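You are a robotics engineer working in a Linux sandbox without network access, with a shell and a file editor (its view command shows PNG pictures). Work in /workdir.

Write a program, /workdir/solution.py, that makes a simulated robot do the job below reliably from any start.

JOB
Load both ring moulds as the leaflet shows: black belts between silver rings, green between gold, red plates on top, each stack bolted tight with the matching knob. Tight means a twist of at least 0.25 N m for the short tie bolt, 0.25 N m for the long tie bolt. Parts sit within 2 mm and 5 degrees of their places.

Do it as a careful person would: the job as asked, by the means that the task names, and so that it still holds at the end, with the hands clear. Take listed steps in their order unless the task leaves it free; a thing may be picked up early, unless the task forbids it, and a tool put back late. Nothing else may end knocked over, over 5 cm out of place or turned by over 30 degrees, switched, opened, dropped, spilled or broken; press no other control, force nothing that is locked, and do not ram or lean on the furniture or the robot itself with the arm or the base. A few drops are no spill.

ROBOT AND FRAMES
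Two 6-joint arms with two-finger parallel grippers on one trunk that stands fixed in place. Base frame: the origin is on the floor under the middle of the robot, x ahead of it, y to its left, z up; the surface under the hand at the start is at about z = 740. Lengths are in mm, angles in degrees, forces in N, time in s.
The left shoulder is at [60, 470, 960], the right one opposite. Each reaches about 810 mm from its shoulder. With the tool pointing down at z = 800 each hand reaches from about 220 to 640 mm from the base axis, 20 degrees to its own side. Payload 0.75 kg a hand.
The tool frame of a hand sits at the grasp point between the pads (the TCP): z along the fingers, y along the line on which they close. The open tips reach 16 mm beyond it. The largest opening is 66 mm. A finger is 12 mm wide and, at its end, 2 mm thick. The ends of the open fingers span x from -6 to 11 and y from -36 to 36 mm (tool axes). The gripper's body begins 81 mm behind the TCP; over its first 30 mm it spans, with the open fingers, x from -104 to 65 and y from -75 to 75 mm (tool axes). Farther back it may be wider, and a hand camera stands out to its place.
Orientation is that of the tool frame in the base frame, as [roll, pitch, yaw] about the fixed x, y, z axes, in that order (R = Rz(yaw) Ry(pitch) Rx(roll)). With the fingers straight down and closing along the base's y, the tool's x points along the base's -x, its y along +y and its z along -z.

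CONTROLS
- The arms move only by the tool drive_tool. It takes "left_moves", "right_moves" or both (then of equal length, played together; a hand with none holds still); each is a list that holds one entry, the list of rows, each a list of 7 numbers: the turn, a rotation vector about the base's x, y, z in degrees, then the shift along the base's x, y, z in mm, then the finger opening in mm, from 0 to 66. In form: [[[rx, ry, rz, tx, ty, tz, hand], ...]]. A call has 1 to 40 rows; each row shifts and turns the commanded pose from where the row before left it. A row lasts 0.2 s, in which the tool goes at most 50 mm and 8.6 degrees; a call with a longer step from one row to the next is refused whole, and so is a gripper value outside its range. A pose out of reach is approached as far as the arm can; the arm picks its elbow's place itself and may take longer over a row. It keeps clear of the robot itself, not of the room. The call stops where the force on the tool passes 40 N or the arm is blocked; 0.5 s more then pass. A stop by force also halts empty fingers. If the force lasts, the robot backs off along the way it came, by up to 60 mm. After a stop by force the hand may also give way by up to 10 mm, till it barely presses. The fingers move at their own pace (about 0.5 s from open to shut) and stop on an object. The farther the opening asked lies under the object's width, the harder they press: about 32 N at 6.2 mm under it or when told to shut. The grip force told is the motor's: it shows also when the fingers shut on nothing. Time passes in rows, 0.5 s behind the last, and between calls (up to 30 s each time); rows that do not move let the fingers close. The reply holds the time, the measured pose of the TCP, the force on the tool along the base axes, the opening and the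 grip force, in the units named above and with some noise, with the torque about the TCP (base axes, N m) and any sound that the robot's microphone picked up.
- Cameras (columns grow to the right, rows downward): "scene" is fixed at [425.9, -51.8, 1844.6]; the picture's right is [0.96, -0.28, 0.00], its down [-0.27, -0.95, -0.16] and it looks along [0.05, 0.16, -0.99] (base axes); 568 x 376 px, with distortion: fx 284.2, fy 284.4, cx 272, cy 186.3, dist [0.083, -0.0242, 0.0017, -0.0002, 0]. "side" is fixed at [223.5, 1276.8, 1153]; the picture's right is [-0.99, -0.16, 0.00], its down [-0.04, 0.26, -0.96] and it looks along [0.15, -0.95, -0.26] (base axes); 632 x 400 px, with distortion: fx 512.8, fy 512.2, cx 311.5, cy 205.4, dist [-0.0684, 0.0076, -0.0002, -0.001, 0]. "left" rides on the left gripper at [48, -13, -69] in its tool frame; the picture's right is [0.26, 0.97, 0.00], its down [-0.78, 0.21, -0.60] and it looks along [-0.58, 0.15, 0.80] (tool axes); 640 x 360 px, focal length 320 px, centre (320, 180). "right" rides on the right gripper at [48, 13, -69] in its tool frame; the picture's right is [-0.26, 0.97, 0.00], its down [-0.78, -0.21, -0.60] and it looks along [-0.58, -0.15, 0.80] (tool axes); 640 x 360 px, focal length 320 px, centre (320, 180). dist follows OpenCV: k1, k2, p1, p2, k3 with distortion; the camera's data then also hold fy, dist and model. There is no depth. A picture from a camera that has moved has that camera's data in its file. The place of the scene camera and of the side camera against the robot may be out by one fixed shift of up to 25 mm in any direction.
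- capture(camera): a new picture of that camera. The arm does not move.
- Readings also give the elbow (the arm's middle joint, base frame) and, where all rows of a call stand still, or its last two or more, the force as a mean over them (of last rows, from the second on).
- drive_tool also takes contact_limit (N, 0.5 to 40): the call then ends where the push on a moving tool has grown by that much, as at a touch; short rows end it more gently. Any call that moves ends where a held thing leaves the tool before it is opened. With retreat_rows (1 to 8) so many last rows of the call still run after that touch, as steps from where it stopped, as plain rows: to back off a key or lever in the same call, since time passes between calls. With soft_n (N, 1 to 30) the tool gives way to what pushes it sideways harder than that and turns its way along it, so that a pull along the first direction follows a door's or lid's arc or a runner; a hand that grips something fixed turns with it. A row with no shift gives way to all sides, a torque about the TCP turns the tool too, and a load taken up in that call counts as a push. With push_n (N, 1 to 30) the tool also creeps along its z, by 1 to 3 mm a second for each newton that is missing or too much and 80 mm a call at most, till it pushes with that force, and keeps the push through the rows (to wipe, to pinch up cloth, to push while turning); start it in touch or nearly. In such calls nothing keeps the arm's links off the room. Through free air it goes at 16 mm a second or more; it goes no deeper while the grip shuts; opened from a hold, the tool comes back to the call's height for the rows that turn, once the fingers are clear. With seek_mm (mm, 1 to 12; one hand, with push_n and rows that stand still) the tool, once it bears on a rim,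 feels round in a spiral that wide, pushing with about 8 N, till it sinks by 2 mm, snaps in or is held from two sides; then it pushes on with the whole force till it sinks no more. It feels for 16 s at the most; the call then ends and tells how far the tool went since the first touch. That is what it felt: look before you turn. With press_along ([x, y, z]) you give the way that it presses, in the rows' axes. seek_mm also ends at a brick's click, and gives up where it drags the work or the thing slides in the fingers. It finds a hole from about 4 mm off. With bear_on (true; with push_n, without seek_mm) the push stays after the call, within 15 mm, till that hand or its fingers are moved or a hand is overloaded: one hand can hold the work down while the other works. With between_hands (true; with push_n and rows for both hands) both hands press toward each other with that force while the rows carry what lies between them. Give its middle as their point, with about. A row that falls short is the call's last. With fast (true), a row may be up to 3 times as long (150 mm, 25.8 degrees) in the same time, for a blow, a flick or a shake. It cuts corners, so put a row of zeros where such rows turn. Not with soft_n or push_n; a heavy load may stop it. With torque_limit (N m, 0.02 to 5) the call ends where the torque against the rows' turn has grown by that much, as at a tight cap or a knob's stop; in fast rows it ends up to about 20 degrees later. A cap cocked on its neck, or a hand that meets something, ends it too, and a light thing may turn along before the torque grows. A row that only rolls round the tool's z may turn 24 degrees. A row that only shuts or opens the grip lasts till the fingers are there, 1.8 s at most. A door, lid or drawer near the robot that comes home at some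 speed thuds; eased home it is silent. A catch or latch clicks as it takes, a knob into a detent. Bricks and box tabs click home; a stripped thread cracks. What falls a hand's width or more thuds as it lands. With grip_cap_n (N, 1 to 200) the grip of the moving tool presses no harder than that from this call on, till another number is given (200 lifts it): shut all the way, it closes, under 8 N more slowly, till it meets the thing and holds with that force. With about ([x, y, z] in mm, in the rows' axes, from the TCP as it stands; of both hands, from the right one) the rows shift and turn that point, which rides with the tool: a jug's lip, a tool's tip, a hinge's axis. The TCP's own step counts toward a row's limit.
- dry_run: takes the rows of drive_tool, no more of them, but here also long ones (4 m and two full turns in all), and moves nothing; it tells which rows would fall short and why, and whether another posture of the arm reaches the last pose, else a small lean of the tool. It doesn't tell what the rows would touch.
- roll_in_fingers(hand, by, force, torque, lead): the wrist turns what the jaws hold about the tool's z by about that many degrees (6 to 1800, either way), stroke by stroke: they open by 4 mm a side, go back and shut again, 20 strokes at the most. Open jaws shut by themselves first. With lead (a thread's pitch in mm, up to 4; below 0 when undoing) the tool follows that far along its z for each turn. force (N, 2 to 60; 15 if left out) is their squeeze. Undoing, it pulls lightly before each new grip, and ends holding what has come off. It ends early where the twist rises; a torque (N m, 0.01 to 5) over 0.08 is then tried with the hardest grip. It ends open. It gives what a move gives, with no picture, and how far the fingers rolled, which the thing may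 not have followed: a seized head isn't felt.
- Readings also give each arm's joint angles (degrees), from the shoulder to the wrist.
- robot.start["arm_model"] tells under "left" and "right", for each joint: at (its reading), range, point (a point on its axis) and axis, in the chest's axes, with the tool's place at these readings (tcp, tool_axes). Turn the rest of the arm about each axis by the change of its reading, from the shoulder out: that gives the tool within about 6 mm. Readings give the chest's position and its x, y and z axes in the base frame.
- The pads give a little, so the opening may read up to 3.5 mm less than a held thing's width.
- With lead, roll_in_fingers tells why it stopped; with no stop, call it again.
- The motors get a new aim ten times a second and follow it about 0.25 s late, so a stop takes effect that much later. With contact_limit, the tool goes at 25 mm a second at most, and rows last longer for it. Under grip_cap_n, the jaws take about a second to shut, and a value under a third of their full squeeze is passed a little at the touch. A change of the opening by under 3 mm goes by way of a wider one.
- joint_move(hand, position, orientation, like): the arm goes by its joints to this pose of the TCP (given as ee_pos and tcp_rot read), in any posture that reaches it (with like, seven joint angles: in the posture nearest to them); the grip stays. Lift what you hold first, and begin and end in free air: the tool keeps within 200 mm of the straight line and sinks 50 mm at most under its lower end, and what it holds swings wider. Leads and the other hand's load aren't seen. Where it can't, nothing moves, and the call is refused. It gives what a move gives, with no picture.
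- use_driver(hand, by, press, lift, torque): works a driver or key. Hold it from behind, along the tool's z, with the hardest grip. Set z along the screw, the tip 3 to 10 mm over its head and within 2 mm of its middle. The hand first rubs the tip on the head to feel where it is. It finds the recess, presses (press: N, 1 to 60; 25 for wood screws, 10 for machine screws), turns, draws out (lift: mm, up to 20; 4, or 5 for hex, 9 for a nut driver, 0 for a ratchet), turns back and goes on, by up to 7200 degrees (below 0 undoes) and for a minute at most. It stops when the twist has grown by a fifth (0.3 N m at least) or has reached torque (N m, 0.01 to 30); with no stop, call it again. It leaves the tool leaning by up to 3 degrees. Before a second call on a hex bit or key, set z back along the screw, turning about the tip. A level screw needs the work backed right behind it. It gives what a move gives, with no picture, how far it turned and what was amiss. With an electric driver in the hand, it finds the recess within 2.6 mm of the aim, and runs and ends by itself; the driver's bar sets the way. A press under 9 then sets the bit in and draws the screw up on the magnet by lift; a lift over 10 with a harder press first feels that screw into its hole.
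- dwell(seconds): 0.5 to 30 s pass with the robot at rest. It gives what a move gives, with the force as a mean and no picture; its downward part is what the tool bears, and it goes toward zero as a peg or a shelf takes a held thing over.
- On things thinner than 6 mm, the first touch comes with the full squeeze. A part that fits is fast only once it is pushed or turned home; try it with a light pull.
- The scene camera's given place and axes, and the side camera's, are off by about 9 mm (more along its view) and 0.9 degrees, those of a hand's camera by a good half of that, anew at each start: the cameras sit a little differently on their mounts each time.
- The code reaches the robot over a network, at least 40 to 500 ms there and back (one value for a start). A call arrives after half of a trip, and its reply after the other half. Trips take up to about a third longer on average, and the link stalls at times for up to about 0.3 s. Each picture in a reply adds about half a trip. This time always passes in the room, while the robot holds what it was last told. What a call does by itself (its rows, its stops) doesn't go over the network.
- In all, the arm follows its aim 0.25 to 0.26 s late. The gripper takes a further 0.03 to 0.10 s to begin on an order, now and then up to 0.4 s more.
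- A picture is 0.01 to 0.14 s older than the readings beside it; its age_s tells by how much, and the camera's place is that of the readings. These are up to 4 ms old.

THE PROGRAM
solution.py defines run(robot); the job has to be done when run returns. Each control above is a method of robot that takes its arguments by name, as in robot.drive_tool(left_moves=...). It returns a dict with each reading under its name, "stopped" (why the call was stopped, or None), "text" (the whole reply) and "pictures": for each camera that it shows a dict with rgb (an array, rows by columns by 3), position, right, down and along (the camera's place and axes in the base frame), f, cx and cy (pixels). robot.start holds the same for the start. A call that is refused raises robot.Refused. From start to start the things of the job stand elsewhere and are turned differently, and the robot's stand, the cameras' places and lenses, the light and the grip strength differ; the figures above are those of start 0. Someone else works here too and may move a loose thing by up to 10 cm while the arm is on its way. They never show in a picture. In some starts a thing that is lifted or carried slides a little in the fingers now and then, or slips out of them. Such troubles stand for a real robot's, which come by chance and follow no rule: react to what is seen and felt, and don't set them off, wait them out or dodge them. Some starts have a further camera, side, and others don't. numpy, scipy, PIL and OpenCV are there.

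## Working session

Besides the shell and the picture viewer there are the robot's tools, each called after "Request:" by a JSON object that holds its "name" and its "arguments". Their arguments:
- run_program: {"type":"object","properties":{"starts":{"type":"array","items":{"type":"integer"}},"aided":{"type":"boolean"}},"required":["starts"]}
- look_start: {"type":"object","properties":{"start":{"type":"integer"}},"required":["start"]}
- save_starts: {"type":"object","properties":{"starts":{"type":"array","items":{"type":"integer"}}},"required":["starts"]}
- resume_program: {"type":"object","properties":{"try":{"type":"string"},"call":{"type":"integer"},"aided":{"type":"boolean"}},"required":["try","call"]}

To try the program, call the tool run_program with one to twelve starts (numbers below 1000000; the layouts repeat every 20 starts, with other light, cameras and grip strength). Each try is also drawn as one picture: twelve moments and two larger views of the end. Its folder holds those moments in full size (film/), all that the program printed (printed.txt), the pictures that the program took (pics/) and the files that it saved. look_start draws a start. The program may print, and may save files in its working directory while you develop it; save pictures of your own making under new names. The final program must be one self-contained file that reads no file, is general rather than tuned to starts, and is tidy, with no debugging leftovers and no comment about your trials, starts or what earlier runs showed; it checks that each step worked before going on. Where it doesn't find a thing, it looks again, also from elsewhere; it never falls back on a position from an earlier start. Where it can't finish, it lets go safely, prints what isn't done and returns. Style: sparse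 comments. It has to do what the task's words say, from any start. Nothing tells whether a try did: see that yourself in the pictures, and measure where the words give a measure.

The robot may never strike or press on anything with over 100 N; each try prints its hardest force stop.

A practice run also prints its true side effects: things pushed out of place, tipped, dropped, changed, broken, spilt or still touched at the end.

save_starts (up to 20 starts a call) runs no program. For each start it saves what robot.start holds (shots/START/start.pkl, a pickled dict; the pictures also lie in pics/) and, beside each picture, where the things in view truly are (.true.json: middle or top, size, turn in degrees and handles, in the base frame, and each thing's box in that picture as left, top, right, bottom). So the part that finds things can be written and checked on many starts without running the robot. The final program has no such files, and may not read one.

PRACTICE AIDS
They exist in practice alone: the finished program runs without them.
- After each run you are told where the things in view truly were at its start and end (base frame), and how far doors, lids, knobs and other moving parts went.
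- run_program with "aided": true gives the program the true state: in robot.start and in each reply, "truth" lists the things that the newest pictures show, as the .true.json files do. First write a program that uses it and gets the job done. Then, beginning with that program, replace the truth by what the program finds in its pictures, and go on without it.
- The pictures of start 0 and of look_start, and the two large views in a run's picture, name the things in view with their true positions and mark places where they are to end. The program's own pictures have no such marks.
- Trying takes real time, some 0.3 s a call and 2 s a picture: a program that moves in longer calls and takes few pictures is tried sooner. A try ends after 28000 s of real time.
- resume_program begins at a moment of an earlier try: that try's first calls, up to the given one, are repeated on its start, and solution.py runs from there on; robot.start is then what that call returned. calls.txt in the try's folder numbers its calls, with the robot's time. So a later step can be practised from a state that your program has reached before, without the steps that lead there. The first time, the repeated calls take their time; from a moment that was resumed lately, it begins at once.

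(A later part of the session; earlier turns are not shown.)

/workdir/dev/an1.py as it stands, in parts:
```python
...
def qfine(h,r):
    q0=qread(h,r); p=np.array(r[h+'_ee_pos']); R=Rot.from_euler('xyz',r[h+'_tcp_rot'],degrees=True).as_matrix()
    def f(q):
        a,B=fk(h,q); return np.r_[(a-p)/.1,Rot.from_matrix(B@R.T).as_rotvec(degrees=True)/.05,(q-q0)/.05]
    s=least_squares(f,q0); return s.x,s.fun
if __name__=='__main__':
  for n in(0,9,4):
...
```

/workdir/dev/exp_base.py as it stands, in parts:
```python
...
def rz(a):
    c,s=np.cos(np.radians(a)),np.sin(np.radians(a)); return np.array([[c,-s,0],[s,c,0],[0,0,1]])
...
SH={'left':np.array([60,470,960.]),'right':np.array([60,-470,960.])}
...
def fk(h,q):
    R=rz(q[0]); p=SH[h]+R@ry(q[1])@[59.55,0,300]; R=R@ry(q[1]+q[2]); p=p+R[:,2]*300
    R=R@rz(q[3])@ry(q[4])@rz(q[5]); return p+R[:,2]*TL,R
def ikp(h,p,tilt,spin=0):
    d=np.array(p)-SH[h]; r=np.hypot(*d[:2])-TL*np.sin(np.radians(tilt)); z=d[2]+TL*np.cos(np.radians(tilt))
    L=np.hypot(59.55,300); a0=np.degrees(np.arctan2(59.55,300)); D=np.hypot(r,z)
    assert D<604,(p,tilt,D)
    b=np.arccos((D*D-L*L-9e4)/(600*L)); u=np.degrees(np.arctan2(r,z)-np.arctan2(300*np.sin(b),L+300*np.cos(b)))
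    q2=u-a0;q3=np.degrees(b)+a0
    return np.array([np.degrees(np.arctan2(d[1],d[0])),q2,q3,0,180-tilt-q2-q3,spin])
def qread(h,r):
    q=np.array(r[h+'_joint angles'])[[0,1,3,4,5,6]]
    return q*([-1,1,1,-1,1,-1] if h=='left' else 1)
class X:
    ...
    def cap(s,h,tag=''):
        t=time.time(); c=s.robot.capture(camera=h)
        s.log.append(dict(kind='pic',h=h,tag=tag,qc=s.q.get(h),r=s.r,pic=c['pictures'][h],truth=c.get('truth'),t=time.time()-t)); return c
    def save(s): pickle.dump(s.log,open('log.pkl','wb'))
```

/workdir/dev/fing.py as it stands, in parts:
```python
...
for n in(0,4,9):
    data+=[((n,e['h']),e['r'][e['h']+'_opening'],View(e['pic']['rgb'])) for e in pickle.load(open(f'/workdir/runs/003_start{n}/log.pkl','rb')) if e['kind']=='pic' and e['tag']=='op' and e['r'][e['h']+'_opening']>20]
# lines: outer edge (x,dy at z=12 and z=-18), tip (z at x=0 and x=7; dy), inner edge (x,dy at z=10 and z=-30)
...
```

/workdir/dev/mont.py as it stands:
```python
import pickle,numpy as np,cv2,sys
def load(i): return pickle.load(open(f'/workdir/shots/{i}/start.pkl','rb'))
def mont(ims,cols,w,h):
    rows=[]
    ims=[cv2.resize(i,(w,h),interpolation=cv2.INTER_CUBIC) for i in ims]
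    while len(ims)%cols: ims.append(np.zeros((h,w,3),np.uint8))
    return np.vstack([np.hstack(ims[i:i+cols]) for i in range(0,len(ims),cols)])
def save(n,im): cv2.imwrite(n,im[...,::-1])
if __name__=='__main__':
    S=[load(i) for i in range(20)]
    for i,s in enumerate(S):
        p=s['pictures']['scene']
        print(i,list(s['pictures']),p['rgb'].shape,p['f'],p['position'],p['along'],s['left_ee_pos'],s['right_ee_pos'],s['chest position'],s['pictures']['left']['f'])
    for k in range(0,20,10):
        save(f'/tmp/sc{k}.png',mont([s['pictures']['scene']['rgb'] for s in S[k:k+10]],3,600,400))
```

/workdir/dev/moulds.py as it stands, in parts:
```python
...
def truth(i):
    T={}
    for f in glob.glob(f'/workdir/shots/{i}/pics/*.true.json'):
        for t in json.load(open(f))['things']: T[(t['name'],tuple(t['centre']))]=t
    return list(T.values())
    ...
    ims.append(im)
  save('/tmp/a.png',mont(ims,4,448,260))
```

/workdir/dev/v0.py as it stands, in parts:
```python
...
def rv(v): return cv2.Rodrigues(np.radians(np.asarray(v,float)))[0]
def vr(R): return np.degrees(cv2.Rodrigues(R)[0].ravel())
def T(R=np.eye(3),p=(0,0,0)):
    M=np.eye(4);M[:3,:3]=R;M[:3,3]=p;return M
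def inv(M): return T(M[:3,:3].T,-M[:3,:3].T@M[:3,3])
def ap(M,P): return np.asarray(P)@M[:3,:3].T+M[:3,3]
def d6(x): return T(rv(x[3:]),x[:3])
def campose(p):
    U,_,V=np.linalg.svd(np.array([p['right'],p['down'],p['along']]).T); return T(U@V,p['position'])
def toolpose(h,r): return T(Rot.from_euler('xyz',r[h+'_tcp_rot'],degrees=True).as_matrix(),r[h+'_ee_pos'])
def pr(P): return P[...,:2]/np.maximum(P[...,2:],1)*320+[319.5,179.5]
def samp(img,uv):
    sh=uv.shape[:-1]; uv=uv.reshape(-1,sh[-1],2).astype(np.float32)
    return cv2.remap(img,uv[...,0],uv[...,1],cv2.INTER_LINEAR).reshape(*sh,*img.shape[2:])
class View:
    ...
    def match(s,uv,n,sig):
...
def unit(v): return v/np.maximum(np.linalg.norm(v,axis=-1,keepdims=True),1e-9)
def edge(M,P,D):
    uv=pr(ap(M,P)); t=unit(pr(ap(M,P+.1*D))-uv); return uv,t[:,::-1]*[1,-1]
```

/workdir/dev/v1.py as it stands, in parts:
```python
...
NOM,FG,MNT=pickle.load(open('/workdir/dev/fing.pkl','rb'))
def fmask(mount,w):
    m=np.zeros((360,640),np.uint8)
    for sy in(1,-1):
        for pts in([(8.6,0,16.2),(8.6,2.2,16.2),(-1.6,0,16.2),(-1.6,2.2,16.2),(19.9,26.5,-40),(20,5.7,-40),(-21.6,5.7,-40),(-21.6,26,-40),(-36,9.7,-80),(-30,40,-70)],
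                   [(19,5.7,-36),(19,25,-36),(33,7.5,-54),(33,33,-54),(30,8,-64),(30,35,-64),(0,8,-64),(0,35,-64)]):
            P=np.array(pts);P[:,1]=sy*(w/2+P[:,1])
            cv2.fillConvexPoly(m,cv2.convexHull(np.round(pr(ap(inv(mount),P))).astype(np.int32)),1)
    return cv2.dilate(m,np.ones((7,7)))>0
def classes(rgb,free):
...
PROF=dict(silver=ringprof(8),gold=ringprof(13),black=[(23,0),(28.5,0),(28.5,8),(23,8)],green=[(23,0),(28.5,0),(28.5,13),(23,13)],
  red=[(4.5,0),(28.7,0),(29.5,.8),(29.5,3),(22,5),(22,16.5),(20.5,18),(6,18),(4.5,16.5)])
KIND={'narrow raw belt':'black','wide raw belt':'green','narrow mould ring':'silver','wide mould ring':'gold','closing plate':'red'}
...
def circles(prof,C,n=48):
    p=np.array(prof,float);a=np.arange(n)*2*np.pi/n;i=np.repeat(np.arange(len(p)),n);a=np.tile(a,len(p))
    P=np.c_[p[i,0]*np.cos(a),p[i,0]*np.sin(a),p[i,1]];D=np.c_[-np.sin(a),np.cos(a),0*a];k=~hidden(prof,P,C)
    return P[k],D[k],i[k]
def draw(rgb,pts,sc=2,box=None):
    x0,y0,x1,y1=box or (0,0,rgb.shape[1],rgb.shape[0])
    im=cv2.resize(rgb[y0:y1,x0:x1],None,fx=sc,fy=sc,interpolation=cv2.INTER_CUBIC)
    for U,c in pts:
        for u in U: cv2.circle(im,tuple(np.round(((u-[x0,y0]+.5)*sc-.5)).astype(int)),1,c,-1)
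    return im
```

```bash
cd /workdir; cat > dev/cal1.py <<'E'
from v1 import *
from moulds import truth
from an1 import qfine,fk
def ringprof(h): return [(4.5,0),(27,0),(29.5,4),(22,6),(22,h+2.5),(20.5,h+4),(12,h+4),(12,h+9),(10,h+11),(6,h+11),(4.5,h+9.5)]
PROF.update(silver=ringprof(8),gold=ringprof(13),red=[(4.5,0),(27,0),(29.5,4),(22,6),(22,16.5),(20.5,18),(6,18),(4.5,16.5)])
def solve(v,cam,parts,CL):
    a=np.arange(12)*np.pi/6;ring=np.c_[np.cos(a),np.sin(a),0*a]
    for rng,st in((8,.5),):
        best=None
        Ps=[(k,ap(inv(cam),ring*26+[*xy,740+(8 if k=='black' else 13 if k=='green' else 5)])) for k,xy in parts]
        g=np.arange(-rng,rng+.01,st);G=np.stack(np.meshgrid(g,g,np.arange(-6,6.1,1.5)),-1).reshape(-1,3);Rs=Rot.from_rotvec(G,degrees=True).as_matrix()
        sc=sum(samp(CL[k]*v.free,pr(P@Rs)).sum(1)*(.3 if k in('silver','black') else 1) for k,P in Ps)
        cam=cam@T(Rs[sc.argmax()])
    for sig in(5,4,3,2,1.5,1,1):
        S=[]
        for j,(k,xy) in enumerate(parts):
            o=np.array([*xy,740]);c=ap(inv(cam),o)
            if c[2]<50 or np.linalg.norm(c)>450: continue
            P,D,i=circles(PROF[k],cam[:3,3]-o);S.append((P+o,D,i,np.full(len(i),j)))
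        P,D,i,j=[np.concatenate(x) for x in zip(*S)]
        uv,n=edge(inv(cam),P,D);off,s=v.match(uv,n,sig)
        J=np.array([((pr(ap(inv(cam@d6(e*1e-3)),P))-uv)*n).sum(1)/1e-3 for e in np.eye(6)]).T
        W=np.minimum(s/40,1)**2/(1+(off/(.5*sig))**2)**2;H=J.T*W@J+np.eye(6)*.05
        cam=cam@d6(np.linalg.solve(H,J.T*W@off))
    rad=np.c_[D[:,1],-D[:,0],0*W]
    Jg=np.array([((pr(ap(inv(cam),P+e*1e-2))-uv)*n).sum(1)/1e-2 for e in(rad,np.array([0,0,1]))]).T
    return cam,H,(uv,off,s,W,J,Jg,i,j)
if __name__=='__main__':
  out=[];ims=[]
  for n in(0,4,9):
    parts=[(KIND[t['name']],t['centre'][:2]) for t in truth(n)]
    for e in pickle.load(open(f'/workdir/runs/003_start{n}/log.pkl','rb')):
        if e['kind']!='pic' or e['tag'] in('','op'): continue
        h=e['h'];v=View(e['pic']['rgb']);mount=NOM[h]@d6(MNT[n,h]);v.free[fmask(mount,66)]=0
        cam,H,d=solve(v,toolpose(h,e['r'])@mount,parts,classes(v.rgb,v.free>0))
        out.append(dict(n=n,h=h,tag=e['tag'],q=qfine(h,e['r'])[0],qc=e['qc'],cam=cam,H=H,d=d,parts=parts,tool=toolpose(h,e['r']),mount=mount))
        if len(out)%25==1: ims.append(draw((v.rgb*(.5+.5*v.free[...,None])).astype(np.uint8),[(d[0][d[3]>.2],(255,0,255))],1))
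  pickle.dump(out,open('/workdir/dev/cal1.pkl','wb'));save('/tmp/a.png',mont(ims,3,640,360))
E
time python3 dev/cal1.py; cat > dev/cal2.py <<'E'
from v1 import *
from an1 import fk
out=pickle.load(open('/workdir/dev/cal1.pkl','rb'))
for n in(0,4,9):
  for h in('left','right'):
    E=[e for e in out if e['n']==n and e['h']==h and e['tag']=='cal']
    D=[]
    for e in E:
        t=e['cam']@inv(e['mount']);A=rv([0,0,e['q'][0]]);D.append(np.r_[A.T@(t[:3,3]-e['tool'][:3,3]),A.T@vr(t[:3,:3]@e['tool'][:3,:3].T)])
        if n==0 and h=='right': print(e['q'].round(),D[-1],np.sqrt(np.diag(np.linalg.inv(e['H']))).max().round(2),e['d'][3].sum().round())
    print(n,h,np.median(D,0),np.std(D,0))
E
python3 dev/cal2.py
```

```text
0 left [-2.99  2.8  -1.87  0.35  3.12 -0.68] [4.38 5.49 3.53 3.86 3.02 1.33]
[ 39.  12. 107.   0.  52.   1.] [-0.96 -2.07 -1.51 -1.89  1.12  1.97] 0.57 224.0
[ 41.  13. 122.  15.  34.  -6.] [-1.94 -1.04  0.07 -0.87  1.53  1.98] 0.49 192.0
[ 46.  35.  86.  -7.  29. -20.] [-2.29  3.62  3.2  -2.24  1.91  0.93] 3.91 24.0
[ 44.  17. 113.  -3.  24.  -0.] [-1.64 -0.31 -1.41 -2.08  1.52  2.24] 0.8 75.0
[39. 32. 77. 13. 67. -6.] [ 3.5  -4.23  1.72 -0.84  2.81  2.11] 1.28 66.0
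[53. 48. 52. 14. 72. 11.] [-1.12  0.92  0.34 -3.82  1.3   1.73] 1.51 96.0
[ 39.  15. 121.   3.  32.  -7.] [-1.28 -0.81  0.25 -1.85  0.77  2.09] 0.39 98.0
[29. 42. 67. 12. 62. 21.] [-0.05 -0.65 -1.03 -1.63  1.17  1.56] 0.77 141.0
[ 45.  38.  67.  13.  66. -20.] [-1.52 -1.01 -1.38 -2.45  0.76  1.93] 1.04 50.0
[34. 25. 94. 13. 30. 13.] [ 7.44 -1.78  6.32 -0.56  4.14  1.82] 2.86 41.0
[ 54.  31.  84.  -1.  41. -23.] [ 0.42  1.27  0.92 -3.24  1.77  1.57] 1.68 69.0
[35. 48. 52.  2. 74.  1.] [ 4.01 -1.55  3.65 -2.28  3.59  2.21] 2.8 69.0
[ 36.  11. 115.  15.  55.  16.] [-1.34 -3.04 -0.89 -0.99  1.31  2.35] 0.49 282.0
[ 44.  37.  81.   5.  40. -20.] [-0.85 -1.07 -1.06 -0.82  1.52  1.56] 1.35 56.0
[ 28.  23. 107.  -7.  33.  12.] [ 0.42 -1.28 -0.1  -1.62  1.21  2.13] 0.4 96.0
[53. 59. 28. 12. 90. -6.] [-1.02 -0.95  1.74 -3.02  1.4   1.34] 0.88 152.0
0 right [-0.99 -1.02  0.16 -1.87  1.46  1.95] [2.56 1.72 2.13 0.92 0.93 0.37]
4 left [ 0.25  0.79  0.74 -0.94 -1.14  3.24] [2.4  3.18 2.66 2.18 1.68 2.03]
4 right [ 0.64  1.34  2.15  0.84 -1.56 -0.74] [1.63 2.31 1.53 0.8  0.67 0.45]
9 left [-0.1  -2.48  4.52 -1.54 -2.71  0.1 ] [2.68 3.3  2.67 1.14 0.45 0.84]
9 right [ 1.18  2.55  0.57 -2.31  0.18  1.76] [1.31 1.99 1.48 1.19 1.05 0.64]
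real	0m29.157s
user	0m29.754s
sys	0m1.411s
```

View /tmp/a.png

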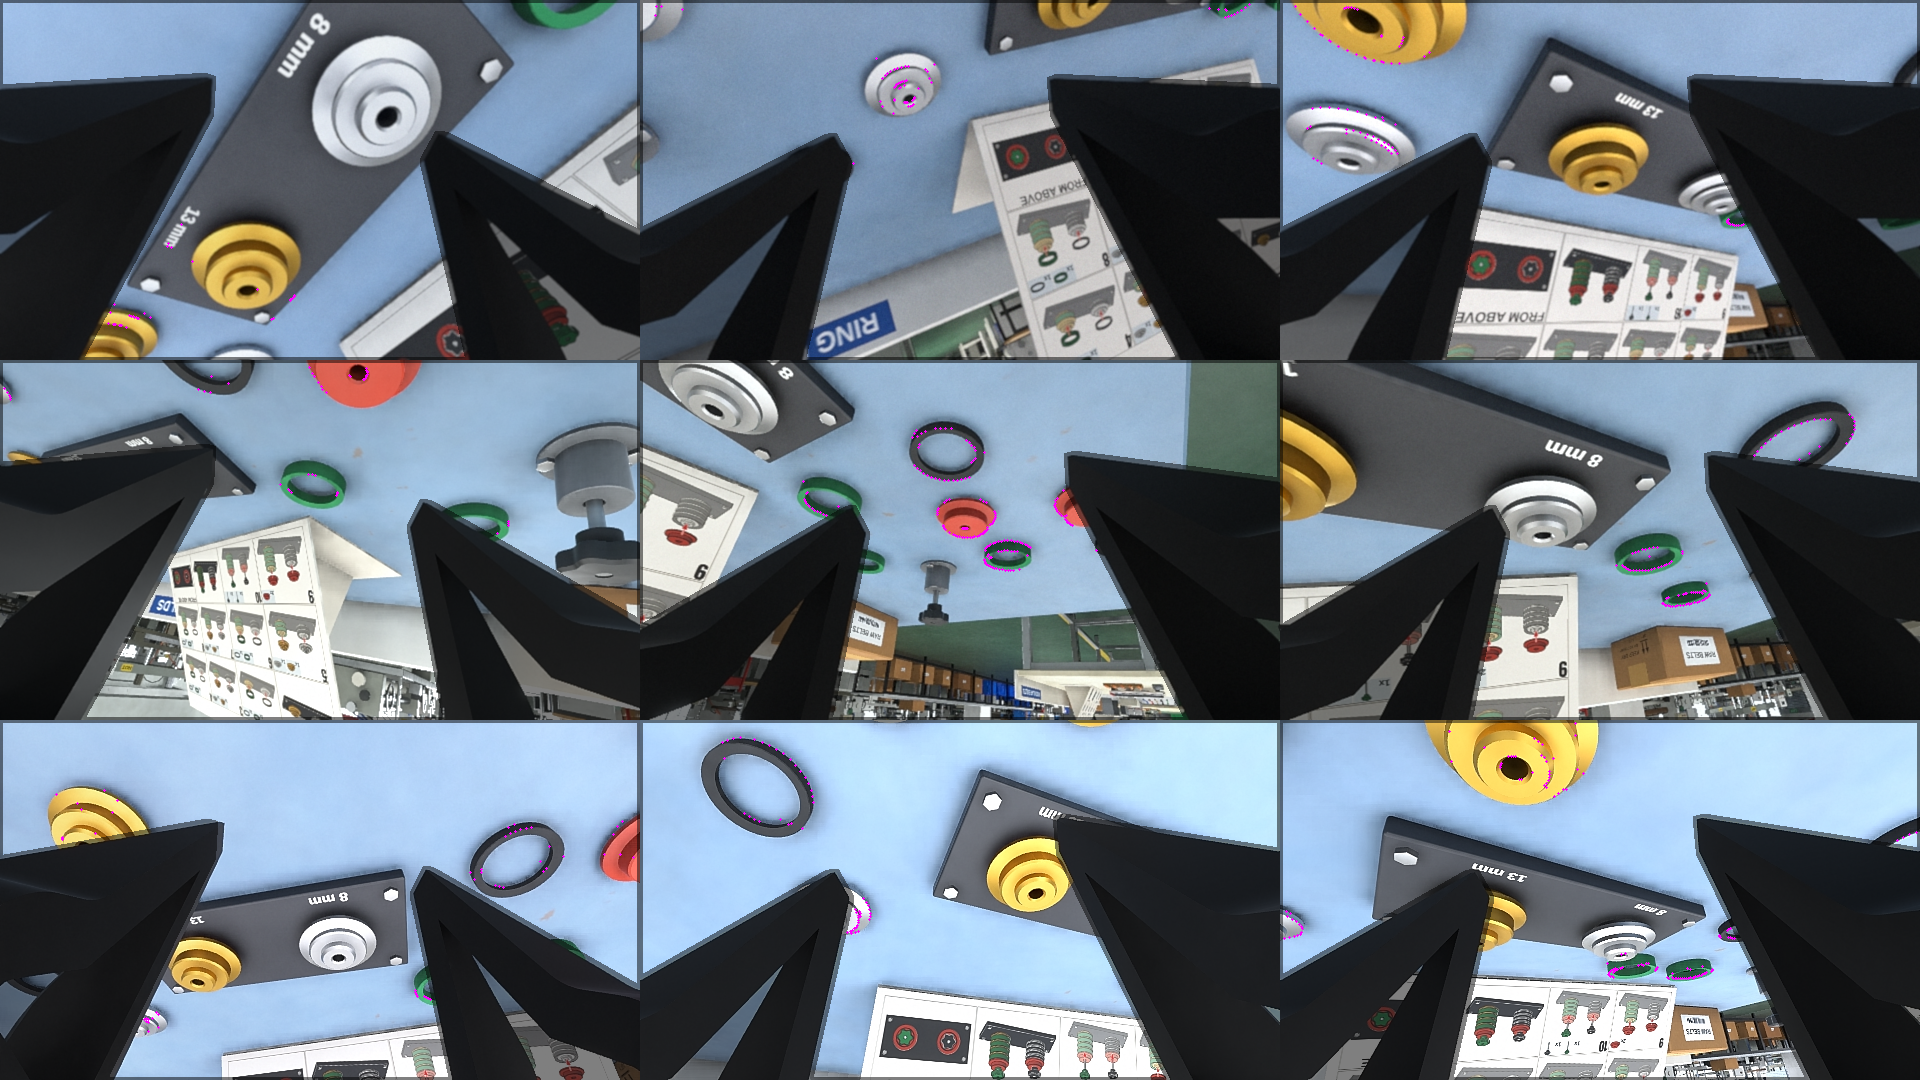

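```bash
cd /workdir; cat > dev/back.py <<'E'
from v1 import *
from an1 import qfine,fk
out=pickle.load(open('/workdir/dev/cal1.pkl','rb'))
for n in(0,4):
    E=[e for e in pickle.load(open(f'/workdir/runs/003_start{n}/log.pkl','rb')) if e['kind']=='pic' and e['tag'][:1]=='j']
    h='right';mount=NOM[h]@d6(MNT[n,h])
    D=np.median([np.r_[0,0,0,vr((inv(e['tool'])@e['cam']@inv(mount))[:3,:3])] for e in out if e['n']==n and e['h']==h and e['tag']=='cal'],0)
    g0=cv2.cvtColor(E[0]['pic']['rgb'],cv2.COLOR_RGB2GRAY);m=~(cv2.dilate(fmask(mount,66).astype(np.uint8),np.ones((35,35)))>0);m[215:]=0
    p0=cv2.goodFeaturesToTrack(g0,150,.01,6,mask=m.astype(np.uint8))[:,0];c0=toolpose(h,E[0]['r'])@d6(D)@mount
    d=np.c_[(p0-[319.5,179.5])/320,np.ones(len(p0))]@c0[:3,:3].T;P=c0[:3,3]+d*((755-c0[2,3])/d[:,2:])
    for e in E:
        t=toolpose(h,e['r'])@d6(D);A=rv([0,0,e['qc'][0]])
        f=lambda x:pr(ap(inv(T(rv(A@x[3:])@t[:3,:3],t[:3,3]+A@x[:3])@mount),P))
        p1,st,_=cv2.calcOpticalFlowPyrLK(g0,cv2.cvtColor(e['pic']['rgb'],cv2.COLOR_RGB2GRAY),p0,f(np.zeros(6)).astype(np.float32),winSize=(13,13),maxLevel=1,flags=cv2.OPTFLOW_USE_INITIAL_FLOW)
        s=least_squares(lambda x:((f(x)-p1)*st).ravel(),np.zeros(6),loss='cauchy',f_scale=.3)
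        if n==0 or e['tag'] in('j0','j3'): j=int(e['tag'][1]);print(n,e['tag'],qfine(h,e['r'])[0][j].round(2),s.x,np.median(abs(s.fun)).round(2))
E
python3 dev/back.py
```

```text
0 j0 45.01 [ 0. -0.  0.  0.  0.  0.] 0.0
0 j0 45.71 [ 0.83  0.13 -0.84 -0.15 -0.1  -0.12] 0.5
0 j0 44.75 [-0.08  0.59 -0.16 -0.34 -0.14 -0.27] 0.45
0 j0 44.14 [ 0.59  0.09 -1.01 -0.3  -0.39 -0.26] 0.65
0 j0 43.26 [-0.71 -1.07  1.62  0.38  0.24  0.58] 1.43
0 j0 44.06 [-0.52  0.21  0.45 -0.2  -0.26 -0.16] 0.99
0 j0 44.46 [ 0.1   0.49  0.22 -0.33 -0.21 -0.25] 0.77
0 j1 39.54 [-0.19  1.11  0.78 -0.49  0.13 -0.7 ] 0.95
0 j1 39.86 [ 0.13  0.48  0.74 -0.14  0.31 -0.37] 0.51
0 j1 39.91 [ 0.15  0.26  0.52 -0.06  0.27 -0.23] 0.29
0 j1 39.78 [-0.27 -0.2   0.4   0.15  0.13  0.08] 0.33
0 j1 39.07 [-0.66  0.2  -0.08 -0.15 -0.56 -0.01] 0.7
0 j1 39.02 [-0.93  0.03  0.02  0.   -0.67  0.05] 0.92
0 j1 39.03 [-0.25 -0.17 -0.04  0.09 -0.28  0.05] 0.71
0 j2 82.58 [ 0.38  0.08 -0.57 -0.1  -0.22 -0.16] 0.62
0 j2 83.08 [-0.31  0.36  0.59 -0.28  0.01 -0.22] 0.62
0 j2 82.29 [ 0.09 -0.27  0.21  0.   -0.02  0.04] 0.63
0 j2 82.17 [ 0.03  0.03  0.12 -0.01 -0.21 -0.1 ] 0.6
0 j2 81.22 [-0.25  0.37 -0.88 -0.23 -0.69 -0.04] 0.62
0 j2 81.99 [-1.12  0.81 -0.42 -0.46 -1.13 -0.28] 0.75
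0 j2 82.11 [-0.83  0.54 -0.29 -0.3  -0.67 -0.16] 0.69
0 j3 3.31 [-1.16  0.82 -0.56 -0.48 -0.9  -0.3 ] 0.66
0 j3 4.48 [-0.8   0.44 -0.7  -0.23 -0.83  0.03] 0.63
0 j3 3.03 [ 0.2  -0.15 -0.08  0.08 -0.04  0.01] 0.38
0 j3 1.32 [ 0.35  0.1  -0.22 -0.14 -0.19 -0.01] 0.67
0 j3 -0.31 [ 0.7  -0.29 -0.12  0.12  0.   -0.  ] 0.99
0 j3 1.51 [ 0.03 -0.9   0.37  0.44  0.2   0.45] 0.69
0 j3 2.21 [-0.5   0.58 -0.23 -0.3  -0.56 -0.16] 0.64
0 j4 34.88 [-0.66  0.06  0.54 -0.08 -0.15 -0.1 ] 0.63
0 j4 35.79 [-0.09  0.25 -0.38 -0.24 -0.16 -0.3 ] 0.61
0 j4 33.86 [-0.64 -0.27  0.33 -0.01 -0.4   0.09] 0.65
0 j4 32.62 [-0.55  0.52 -0.59 -0.16 -0.72 -0.11] 0.66
0 j4 31.23 [-0.56  0.4  -0.74 -0.2  -1.13 -0.03] 0.61
0 j4 32.88 [ 0.24 -0.09  0.29  0.15  0.05  0.17] 0.41
0 j4 33.52 [-0.43 -0.15  0.24  0.01 -0.32  0.15] 0.53
0 j5 -0.48 [ 0.17 -0.01  0.01 -0.05 -0.06 -0.03] 0.45
0 j5 0.52 [-0.31  0.52 -0.3  -0.3  -0.55 -0.19] 0.56
0 j5 -2.1 [-0.32 -0.14  0.34 -0.02 -0.33 -0.  ] 0.54
0 j5 -3.5 [-0.28  0.19  0.18 -0.16 -0.18 -0.1 ] 0.77
0 j5 -6.28 [-0.11  0.7   0.25 -0.29  0.02 -0.22] 1.08
0 j5 -3.37 [-0.36  0.74  0.02 -0.31 -0.4  -0.24] 0.75
0 j5 -1.77 [ 0.41 -0.01 -0.4  -0.09 -0.12 -0.05] 0.58
4 j0 45.29 [-0. -0. -0.  0. -0.  0.] 0.0
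4 j0 45.7 [ 0.24 -0.01 -0.16  0.08 -0.04 -0.07] 0.49
4 j0 44.79 [ 0.03  0.26  0.31  0.12  0.16 -0.12] 0.38
4 j0 44.25 [-0.25  0.43  0.16  0.03 -0.14  0.  ] 0.53
4 j0 43.32 [-0.9   1.32  1.71 -0.25  0.45 -0.11] 0.73
4 j0 44.22 [-0.26  0.68  1.02 -0.13  0.23 -0.11] 0.44
4 j0 44.51 [-0.21  0.48  0.73 -0.07  0.14 -0.09] 0.33
4 j3 2.4 [ 0.07  0.29  0.41 -0.05  0.   -0.06] 0.19
4 j3 3.91 [-0.02 -0.33 -0.04 -0.06 -0.06 -0.06] 0.54
4 j3 2.22 [ 0.02  0.15  0.38 -0.01  0.1  -0.04] 0.27
4 j3 0.64 [-0.    0.65  0.35 -0.04  0.04 -0.14] 0.51
4 j3 -0.49 [-0.66  1.01  1.33  0.01  0.25 -0.21] 0.51
4 j3 1.13 [ 0.12  0.29  0.08  0.01  0.02 -0.04] 0.43
4 j3 1.7 [-0.03  0.52  0.68  0.07  0.27 -0.11] 0.38
```

```bash
cd /workdir; cat > dev/stiff.py <<'E'
from an1 import *
def jac(h,q):
    p,R=fk(h,q);J=[]
    for e in np.eye(6):
        a,B=fk(h,q+e*1e-3);J.append(np.r_[(a-p)/1000,Rot.from_matrix(B@R.T).as_rotvec()]/np.radians(1e-3))
    return np.array(J)
for n in(0,4,9):
    L=[e for e in pickle.load(open(f'/workdir/runs/003_start{n}/log.pkl','rb')) if e['kind']=='move']
    for j in range(6):
        E=[e for e in L if e['tag']==f'j{j}'];h='right'
        Q=np.array([qfine(h,e['r'])[0] for e in E]);er=Q[:,j]-[e['qc'][j] for e in E]
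        tau=np.array([(jac(h,q)@np.r_[e['r'][h+'_wrist_force'],e['r'][h+'_moment']])[j] for e,q in zip(E,Q)])
        print(n,j,'kp',np.polyfit(np.radians(er),tau,1)[0].round(),'corr',np.corrcoef(er,tau)[0,1].round(2),'tau',tau.min().round(2),tau.max().round(2),'band',np.ptp(er).round(2))
    for h in SH:
        E=[e for e in L if e['h']==h and e['tag']==''];Q=np.array([qfine(h,e['r'])[0] for e in E]);C=np.array([e['qc'] for e in E]);dq=np.diff(C,axis=0);er=(Q-C)[1:]
        lever=np.array([-jac(h,q)[:,2] for q in Q[1:]])
        o=[]
        for j in(0,1,2,4):
            k=abs(dq[:,j])>3;s=np.sign(dq[k,j]);A=np.c_[s*0+1,lever[k,j],s,s*lever[k,j]] if j else np.c_[s*0+1,s]
            x=np.linalg.lstsq(A,er[k,j])[0];o.append(f'{j}:{x} {(A@x-er[k,j]).std():.2f}')
        print(h,*o)
E
python3 dev/stiff.py
```

```text
0 0 kp 38.0 corr 0.38 tau -0.61 0.63 band 0.55
0 1 kp 79.0 corr 0.83 tau -1.09 2.87 band 2.1
0 2 kp 113.0 corr 0.47 tau -1.92 2.43 band 1.31
0 3 kp 6.0 corr 0.52 tau -0.18 0.14 band 1.41
0 4 kp 61.0 corr 0.85 tau -0.62 0.79 band 1.11
0 5 kp 3.0 corr 0.39 tau -0.06 0.07 band 1.11
left 0:[ 0.17 -0.06] 0.19 1:[-1.43  3.57 -0.64 -0.49] 0.25 2:[ 1.48 -3.24 -2.03  4.1 ] 0.40 4:[-0.45  4.76  0.   -3.64] 0.34
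right 0:[-0.49 -0.07] 0.19 1:[-1.34  1.87  0.72 -2.77] 0.29 2:[  5.62 -14.86  -5.78  15.73] 0.61 4:[ 0.17 12.79 -0.94 14.23] 0.45
4 0 kp 25.0 corr 0.17 tau -0.47 0.99 band 0.46
4 1 kp 69.0 corr 0.85 tau -1.36 2.41 band 2.23
4 2 kp 110.0 corr 0.41 tau -1.34 1.85 band 1.11
4 3 kp 3.0 corr 0.19 tau -0.17 0.15 band 1.48
4 4 kp 51.0 corr 0.76 tau -0.74 0.84 band 1.2
4 5 kp 6.0 corr 0.48 tau -0.09 0.09 band 1.02
left 0:[ 0.4  -0.07] 0.20 1:[-2.09  4.52 -0.65 -0.13] 0.36 2:[ 1.04 -2.94 -3.68  9.95] 0.59 4:[ 0.46  3.05 -0.25 -1.18] 0.60
right 0:[-0.3  -0.05] 0.23 1:[-1.39  3.19  0.76 -2.98] 0.27 2:[ 2.27 -4.86 -3.12  8.31] 0.42 4:[-0.01  6.95 -0.44  6.39] 0.48
9 0 kp 60.0 corr 0.5 tau -0.95 0.59 band 0.59
9 1 kp 76.0 corr 0.82 tau -1.59 2.15 band 2.04
9 2 kp 136.0 corr 0.53 tau -1.69 2.04 band 0.87
9 3 kp 7.0 corr 0.59 tau -0.2 0.15 band 1.19
9 4 kp 39.0 corr 0.62 tau -0.69 0.8 band 1.31
9 5 kp 2.0 corr 0.41 tau -0.07 0.05 band 1.34
left 0:[ 0.31 -0.09] 0.13 1:[-1.2   3.39 -0.01 -1.43] 0.29 2:[-1.19  4.09 -1.93  4.66] 0.57 4:[ 0.05  3.    0.02 -3.25] 0.51
right 0:[-0.45 -0.06] 0.20 1:[-1.7   3.17  0.45 -2.27] 0.23 2:[ 3.62 -9.03 -4.36 12.15] 0.42 4:[ 0.28  5.77 -0.71  9.33] 0.45
```

```bash
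cd /workdir
cat > dev/tri.py <<'E'
from v1 import *
import json
out=pickle.load(open('/workdir/dev/cal1.pkl','rb'))
for h,obs in(('right',[('047',(361,200)),('042',(351.5,223))]),('left',[('000',(321,227)),('005',(634,106))])):
    D=np.median([np.r_[(M:=inv(e['tool'])@e['cam']@inv(e['mount']))[:3,3],vr(M[:3,:3])] for e in out if e['n']==0 and e['h']==h and e['tag']=='cal' and e['d'][3].sum()>80],0);print(h,D,MNT[0,h])
    A=0;b=0
    for f,u in obs:
        c=campose(json.load(open(f'/workdir/runs/002_start0/pics/{f}_{h}.json')))@inv(NOM[h])@d6(D)@NOM[h]@d6(MNT[0,h])
        d=unit(c[:3,:3]@[(u[0]-319.5)/320,(u[1]-179.5)/320,1]);Q=np.eye(3)-np.outer(d,d);A=A+Q;b=b+Q@c[:3,3]
    print(np.linalg.solve(A,b))
E
python3 dev/tri.py
```

```text
right [ 1.07 -1.01 -0.03  1.59  1.02 -2.01] [ 4.81  2.88  0.15  0.41 -0.15  0.41]
[ 589.53 -311.3   832.73]
left [ 3.95  4.83  1.66 -0.72  3.37  1.11] [-1.32  2.38  2.83 -0.11  0.13  0.34]
[592.9  418.93 810.83]
```

```bash
cd /workdir; cat > dev/exp_servo.py <<'E'
def jac(h,q):
    p,R=fk(h,q);J=[]
    for e in np.eye(6):
        a,B=fk(h,q+e*1e-3);J.append(np.r_[a-p,Rot.from_matrix(B@R.T).as_rotvec(degrees=True)]/1e-3)
    return np.array(J).T
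def qfine(h,r):
    q=qread(h,r);p,R=fk(h,q);W=np.array([1,1,1,1.5,1.5,1.5])
    e=np.r_[r[h+'_ee_pos']-p,(Rot.from_euler('xyz',r[h+'_tcp_rot'],degrees=True)*Rot.from_matrix(R).inv()).as_rotvec(degrees=True)]
    return q+np.linalg.lstsq(np.vstack([jac(h,q)*W[:,None],np.eye(6)*1.5]),np.r_[e*W,np.zeros(6)])[0]
BAND=np.array([.15,.8,.35,.25,.28,.3])
class Arm:
    def __init__(s,x,h):
        s.x=x;s.h=h;s.robot=x.robot;s.op=66;s.edge=np.array([BAND,-BAND]);s.q=qfine(h,x.robot.start)
    def sag(s,q):
        l=-jac(s.h,q)[2]*57.3/1000
        return np.array([0,3.3*l[1]-.6,.3,0,.15,0])
    def rec(s,r,tag,**k):
        s.x.r=r;s.q=qfine(s.h,r);s.x.log.append(dict(kind='move',h=s.h,tag=tag,qc=s.c.copy(),q=s.q,r=r,**k))
        if r['stopped']: print(tag,r['stopped']);s.c=s.q.copy()
        return r
    def jm(s,q):
        s.c=q+s.sag(q);p,R=fk(s.h,s.c)
        s.rec(s.robot.joint_move(hand=s.h,position=p.tolist(),orientation=Rot.from_matrix(R).as_euler('xyz',degrees=True).tolist()),'jm')
    def send(s,Q,tag,goal=None,**kw):
        rows=[];p0,R0=fk(s.h,s.c)
        for q in Q:
            p,R=fk(s.h,q);rows.append([*Rot.from_matrix(R@R0.T).as_rotvec(degrees=True).tolist(),*(p-p0).tolist(),float(s.op)]);p0,R0=p,R
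        s.c=np.array(Q[-1])
        return s.rec(s.robot.drive_tool(**{s.h+'_moves':[rows]},**kw),tag,goal=goal)
    def step(s,q,tol,speed=30):
        d=q-s.q;act=abs(d)>tol;k=(d>0).astype(int);j=np.arange(6);base=q+s.sag(q)
        mid=np.where(act,base-s.edge.mean(0),s.c);pulse=np.where(act,base-s.edge[k,j],s.c)
        n=min(35,int(max(np.linalg.norm(fk(s.h,q)[0]-fk(s.h,s.q)[0])/speed,abs(d).max()/4,abs(d[1]+d[2]+d[4])/4))+1)
        q0=s.q
        s.send([pulse-d*act*(1-i/n) for i in range(1,n+1)]+[pulse]*2+[mid],'step',q)
        e=(s.q-q)*act;big=abs(d)>2
        s.edge[k,j]+=e*np.where(abs(s.q-q0)<.04,1.3,.7);s.edge[1-k,j]+=e*big*.5
    def go(s,p,tilt,spin=0,n=1,speed=30):
        q=ikp(s.h,p,tilt,spin)
        for i in range(n):
            s.step(q,np.array([.025,.05,.08,.6,.1,.6]),speed)
            e=rz(q[0]).T@(fk(s.h,s.q)[0]-p)
            if n>1: print('  ',i,e.round(1),(s.q-q).round(2))
            if abs(e).max()<.6: break
    def grip(s,op,**kw):
        s.op=op;r=s.send([s.c]*2,'grip',**kw);print('grip',op,kw,r[s.h+'_opening'],r[s.h+'_grip_force'],r[s.h+'_ee_pos'],[l for l in r['text'].split('\n') if not l.startswith(('left','right','chest','clock'))])
E
cat dev/exp_base.py dev/exp_servo.py - > solution.py <<'E'
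def run(robot):
    x=X(robot);A={h:Arm(x,h) for h in SH}
    try:
        for h,sg in(('right',-1),('left',1)): A[h].jm(ikp(h,[350,sg*350,950],10))
        for h,name,xy,z,cap in(('right','gold',(376,-223),765,200),('right','silver',(509,-252),765,200),('right','green',(417,-326),758.5,2),('left','red',(386,336),764,200),('left','black',(389,242),758.5,2),('right','gbolt',(589.5,-311.3),836,200),('left','bbolt',(590,419),812,200)):
            o='left' if h=='right' else 'right';sg=1 if h=='left' else -1;a,b=A[h],A[o];print(name)
            t=10 if 'bolt' in name else 20
            u=np.r_[xy-SH[h][:2]];u=u/np.linalg.norm(u);p=xy-u*(2 if t==20 else -1)
            a.go([*p,950],t);a.go([*p,z+45],t,n=2);x.cap(h,name+'_above');a.go([*p,z],t,n=7,speed=10);x.cap(h,name+'_at')
            a.grip(0,grip_cap_n=cap);x.cap(h,name+'_grip')
            a.go([*p,z+50],t,speed=8);a.go([*p,z+110],t,speed=12);a.go([*p,960],t);x.cap(h,name+'_up')
            C=np.array([365,sg*55,925.]);a.go(C+[0,0,55 if 'bolt' in name else 15],t,n=3)
            v=C-SH[o];v[2]=0;v/=np.linalg.norm(v)
            for tt in((44,54,80) if 'bolt' in name else (24,54,74,99)):
                el=np.radians(tt-54);b.go(C-(v*np.cos(el)+[0,0,np.sin(el)])*70,tt,sg*-0,n=1);x.cap(o,f'{name}_side{tt}')
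            b.go([330,-sg*150,930],45);b.go([350,-sg*350,950],10)
            if cap<100:
                for c in(4,8,16,200): a.grip(0,grip_cap_n=c);x.cap(h,f'{name}_cap{c}')
            if 'bolt' in name: a.go([350,sg*350,980],10);a.go([420,sg*560,900],10);a.grip(66);a.go([350,sg*350,980],10);continue
            a.go([*p,950],t);a.go([*p,z+20],t);a.go([*p,z+1],t,n=2,speed=10);a.grip(66);a.go([*p,z+50],t);a.go([*p,950],t)
    finally: x.save()
E
```

```text
(no output)
```

Request:
{"name": "run_program", "arguments": {"starts": [0], "aided": true}}

```text
start 0: the program crashed; ended at 97 s after 55 calls; force stops 0; side effects: rm narrow ring2 is still touched; picture: runs/007_start0/film.png
truly, at the start (base frame, mm): narrow raw belt middle [371.0, 432.0, 744.0], turned -168.0 degrees; narrow mould ring middle [372.0, -79.0, 749.0], turned -73.0 degrees; narrow raw belt middle [673.0, -210.0, 744.0], turned -69.0 degrees; narrow mould ring middle [509.0, -252.0, 749.0], turned -96.0 degrees; narrow raw belt middle [389.0, 242.0, 744.0], turned -64.0 degrees; narrow mould ring middle [604.0, -126.0, 749.0], turned -89.0 degrees; narrow raw belt middle [396.0, 141.0, 744.0], turned -94.0 degrees; closing plate middle [493.0, 315.0, 749.0], turned -106.0 degrees; wide raw belt middle [576.0, 205.0, 746.0], turned -96.0 degrees; wide mould ring middle [520.0, -349.0, 752.0], turned -69.0 degrees; wide raw belt middle [503.0, 433.0, 746.0], turned -84.0 degrees; wide mould ring middle [376.0, -223.0, 752.0], turned -91.0 degrees; wide raw belt middle [417.0, -326.0, 746.0], turned -72.0 degrees; wide mould ring middle [503.0, -121.0, 752.0], turned -118.0 degrees; wide raw belt middle [584.0, 294.0, 746.0], turned -92.0 degrees; closing plate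 middle [386.0, 336.0, 749.0], turned -64.0 degrees
truly, at the end (base frame, mm): narrow raw belt middle [371.0, 432.0, 744.0], turned -168.0 degrees; narrow mould ring middle [372.0, -79.0, 749.0], turned -73.0 degrees; narrow raw belt middle [673.0, -210.0, 744.0], turned -69.0 degrees; narrow mould ring middle [374.0, -53.0, 921.0], turned -79.0 degrees; narrow raw belt middle [389.0, 242.0, 744.0], turned -64.0 degrees; narrow mould ring middle [604.0, -126.0, 749.0], turned -89.0 degrees; narrow raw belt middle [396.0, 141.0, 744.0], turned -94.0 degrees; closing plate middle [493.0, 315.0, 749.0], turned -106.0 degrees; wide raw belt middle [576.0, 205.0, 746.0], turned -96.0 degrees; wide mould ring middle [520.0, -349.0, 752.0], turned -69.0 degrees; wide raw belt middle [503.0, 433.0, 746.0], turned -84.0 degrees; wide mould ring middle [380.0, -221.0, 752.0], turned -95.0 degrees; wide raw belt middle [417.0, -326.0, 746.0], turned -72.0 degrees; wide mould ring middle [503.0, -121.0, 752.0], turned -118.0 degrees; wide raw belt middle [584.0, 294.0, 746.0], turned -92.0 degrees; closing plate middle [386.0, 336.0, 749.0], turned -64.0 degrees
.3] [-0.04  0.36 -0.04  0.11 -0.02 -0.07]
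   0 [-1.5 -0.6 -1.7] [-0.05  0.21 -0.02 -0.29  0.28  0.52]
   1 [ 0.5 -0.3  0.8] [ 0.02 -0.09 -0.06 -0.59  0.09  0.8 ]
   2 [0.2 0.5 0.1] [ 0.01  0.01 -0.04  0.69  0.02 -1.02]
grip 0 {'grip_cap_n': 200} 43.2 32.5 [375.3, -222.0, 767.3] []
   0 [-1.5  1.2 -6.2] [ 0.18  0.36  0.56 -0.18 -0.43  0.24]
   1 [-0.4 -0.6 -2.8] [-0.07  0.33 -0.07  0.03  0.19  0.1 ]
   2 [ 1.1 -1.1 -1.9] [-0.09  0.31 -0.11 -0.12 -0.2   0.09]
   0 [ 2.9 -0.1  1.5] [-0.08  0.01 -0.47  0.69  0.2  -0.82]
   1 [2.3 0.1 1.3] [-0.09 -0.05 -0.16  1.08 -0.27 -1.02]
grip 66 {} 66.0 0.1 [376.7, -223.1, 767.5] []
silver
   0 [-3.2  1.4 -3.4] [ 0.18  0.13  0.45 -0.1  -0.05  0.32]
   1 [ 2.9 -0.4  1. ] [ 0.04  0.14 -0.37 -0.4  -0.26  0.59]
   0 [-1.4 -1.1 -0.3] [-0.1  -0.14  0.38 -0.2  -0.24  0.29]
   1 [ 0.5 -0.2 -0.9] [ 0.03  0.22 -0.24 -0.3   0.14  0.59]
   2 [-0.5  0.1 -0.7] [ 0.04  0.04  0.08 -0.17 -0.07  0.44]
   3 [-0.3  0.2 -0.3] [-0.01  0.06 -0.13  0.22  0.32 -0.06]
grip 0 {'grip_cap_n': 200} 42.9 31.8 [508.6, -252.5, 767.2] []
   0 [-2.5 -0.1 -0.1] [ 0.08 -0.23  0.28 -0.29  0.36  0.51]
   1 [-0.  -0.7 -1.6] [ 0.05  0.1   0.16 -0.39 -0.23  0.63]
   2 [ 0.2 -1.  -0.4] [ 0.04  0.07 -0.04 -0.48 -0.02  0.51]
Traceback (most recent call last):
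  File "solution.py", line 110, in run
    el=np.radians(tt-54);b.go(C-(v*np.cos(el)+[0,0,np.sin(el)])*70,tt,sg*-0,n=1);x.cap(o,f'{name}_side{tt}')
                         ~~~~^^^^^^^^^^^^^^^^^^^^^^^^^^^^^^^^^^^^^^^^^^^^^^^^^^^
  File "solution.py", line 90, in go
    s.step(q,np.array([.025,.05,.08,.6,.1,.6]),speed)
    ~~~~~~^^^^^^^^^^^^^^^^^^^^^^^^^^^^^^^^^^^^^^^^^^^
  File "solution.py", line 84, in step
    s.send([pulse-d*act*(1-i/n) for i in range(1,n+1)]+[pulse]*2+[mid],'step',q)
    ~~~~~~^^^^^^^^^^^^^^^^^^^^^^^^^^^^^^^^^^^^^^^^^^^^^^^^^^^^^^^^^^^^^^^^^^^^^^
  File "solution.py", line 78, in send
    return s.rec(s.robot.drive_tool(**{s.h+'_moves':[rows]},**kw),tag,goal=goal)
                 ~~~~~~~~~~~~~~~~~~^^^^^^^^^^^^^^^^^^^^^^^^^^^^^^
Refused: row 1 steps farther than a row can; nothing moved
```

```bash
cd /workdir; head -c 7000 runs/007_start0/printed.txt
```

```text
gold
   0 [-1.8 -0.3 -4.3] [-0.03  0.61 -0.04 -0.08  0.15  0.42]
   1 [-0.6 -0.2 -2.3] [-0.04  0.36 -0.04  0.11 -0.02 -0.07]
   0 [-1.5 -0.6 -1.7] [-0.05  0.21 -0.02 -0.29  0.28  0.52]
   1 [ 0.5 -0.3  0.8] [ 0.02 -0.09 -0.06 -0.59  0.09  0.8 ]
   2 [0.2 0.5 0.1] [ 0.01  0.01 -0.04  0.69  0.02 -1.02]
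grip 0 {'grip_cap_n': 200} 43.2 32.5 [375.3, -222.0, 767.3] []
   0 [-1.5  1.2 -6.2] [ 0.18  0.36  0.56 -0.18 -0.43  0.24]
   1 [-0.4 -0.6 -2.8] [-0.07  0.33 -0.07  0.03  0.19  0.1 ]
   2 [ 1.1 -1.1 -1.9] [-0.09  0.31 -0.11 -0.12 -0.2   0.09]
   0 [ 2.9 -0.1  1.5] [-0.08  0.01 -0.47  0.69  0.2  -0.82]
   1 [2.3 0.1 1.3] [-0.09 -0.05 -0.16  1.08 -0.27 -1.02]
grip 66 {} 66.0 0.1 [376.7, -223.1, 767.5] []
silver
   0 [-3.2  1.4 -3.4] [ 0.18  0.13  0.45 -0.1  -0.05  0.32]
   1 [ 2.9 -0.4  1. ] [ 0.04  0.14 -0.37 -0.4  -0.26  0.59]
   0 [-1.4 -1.1 -0.3] [-0.1  -0.14  0.38 -0.2  -0.24  0.29]
   1 [ 0.5 -0.2 -0.9] [ 0.03  0.22 -0.24 -0.3   0.14  0.59]
   2 [-0.5  0.1 -0.7] [ 0.04  0.04  0.08 -0.17 -0.07  0.44]
   3 [-0.3  0.2 -0.3] [-0.01  0.06 -0.13  0.22  0.32 -0.06]
grip 0 {'grip_cap_n': 200} 42.9 31.8 [508.6, -252.5, 767.2] []
   0 [-2.5 -0.1 -0.1] [ 0.08 -0.23  0.28 -0.29  0.36  0.51]
   1 [-0.  -0.7 -1.6] [ 0.05  0.1   0.16 -0.39 -0.23  0.63]
   2 [ 0.2 -1.  -0.4] [ 0.04  0.07 -0.04 -0.48 -0.02  0.51]
Traceback (most recent call last):
  File "solution.py", line 110, in run
    el=np.radians(tt-54);b.go(C-(v*np.cos(el)+[0,0,np.sin(el)])*70,tt,sg*-0,n=1);x.cap(o,f'{name}_side{tt}')
                         ~~~~^^^^^^^^^^^^^^^^^^^^^^^^^^^^^^^^^^^^^^^^^^^^^^^^^^^
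  File "solution.py", line 90, in go
    s.step(q,np.array([.025,.05,.08,.6,.1,.6]),speed)
    ~~~~~~^^^^^^^^^^^^^^^^^^^^^^^^^^^^^^^^^^^^^^^^^^^
  File "solution.py", line 84, in step
    s.send([pulse-d*act*(1-i/n) for i in range(1,n+1)]+[pulse]*2+[mid],'step',q)
    ~~~~~~^^^^^^^^^^^^^^^^^^^^^^^^^^^^^^^^^^^^^^^^^^^^^^^^^^^^^^^^^^^^^^^^^^^^^^
  File "solution.py", line 78, in send
    return s.rec(s.robot.drive_tool(**{s.h+'_moves':[rows]},**kw),tag,goal=goal)
                 ~~~~~~~~~~~~~~~~~~^^^^^^^^^^^^^^^^^^^^^^^^^^^^^^
Refused: row 1 steps farther than a row can; nothing moved
```

```bash
cd /workdir; cat > dev/show.py <<'E'
import sys,re;sys.path.insert(0,'/workdir/dev')
from mont import *
L=pickle.load(open(sys.argv[1]+'/log.pkl','rb'));ims=[]
for e in L:
    if e['kind']=='pic' and re.search(sys.argv[2],e['tag']):
        im=e['pic']['rgb'][::-1,::-1].copy()
        if len(sys.argv)>5: im=im[60:300,160:480].copy()
        cv2.putText(im,e['tag'],(4,14),0,.45,(255,255,0),1);ims.append(im)
s=float(sys.argv[4]);save('/tmp/a.png',mont(ims,int(sys.argv[3]),int(ims[0].shape[1]*s),int(ims[0].shape[0]*s)))
E
python3 dev/show.py runs/007_start0 'gold_(grip|side)|silver_(up)' 2 1.1
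```

```text
(no output)
```

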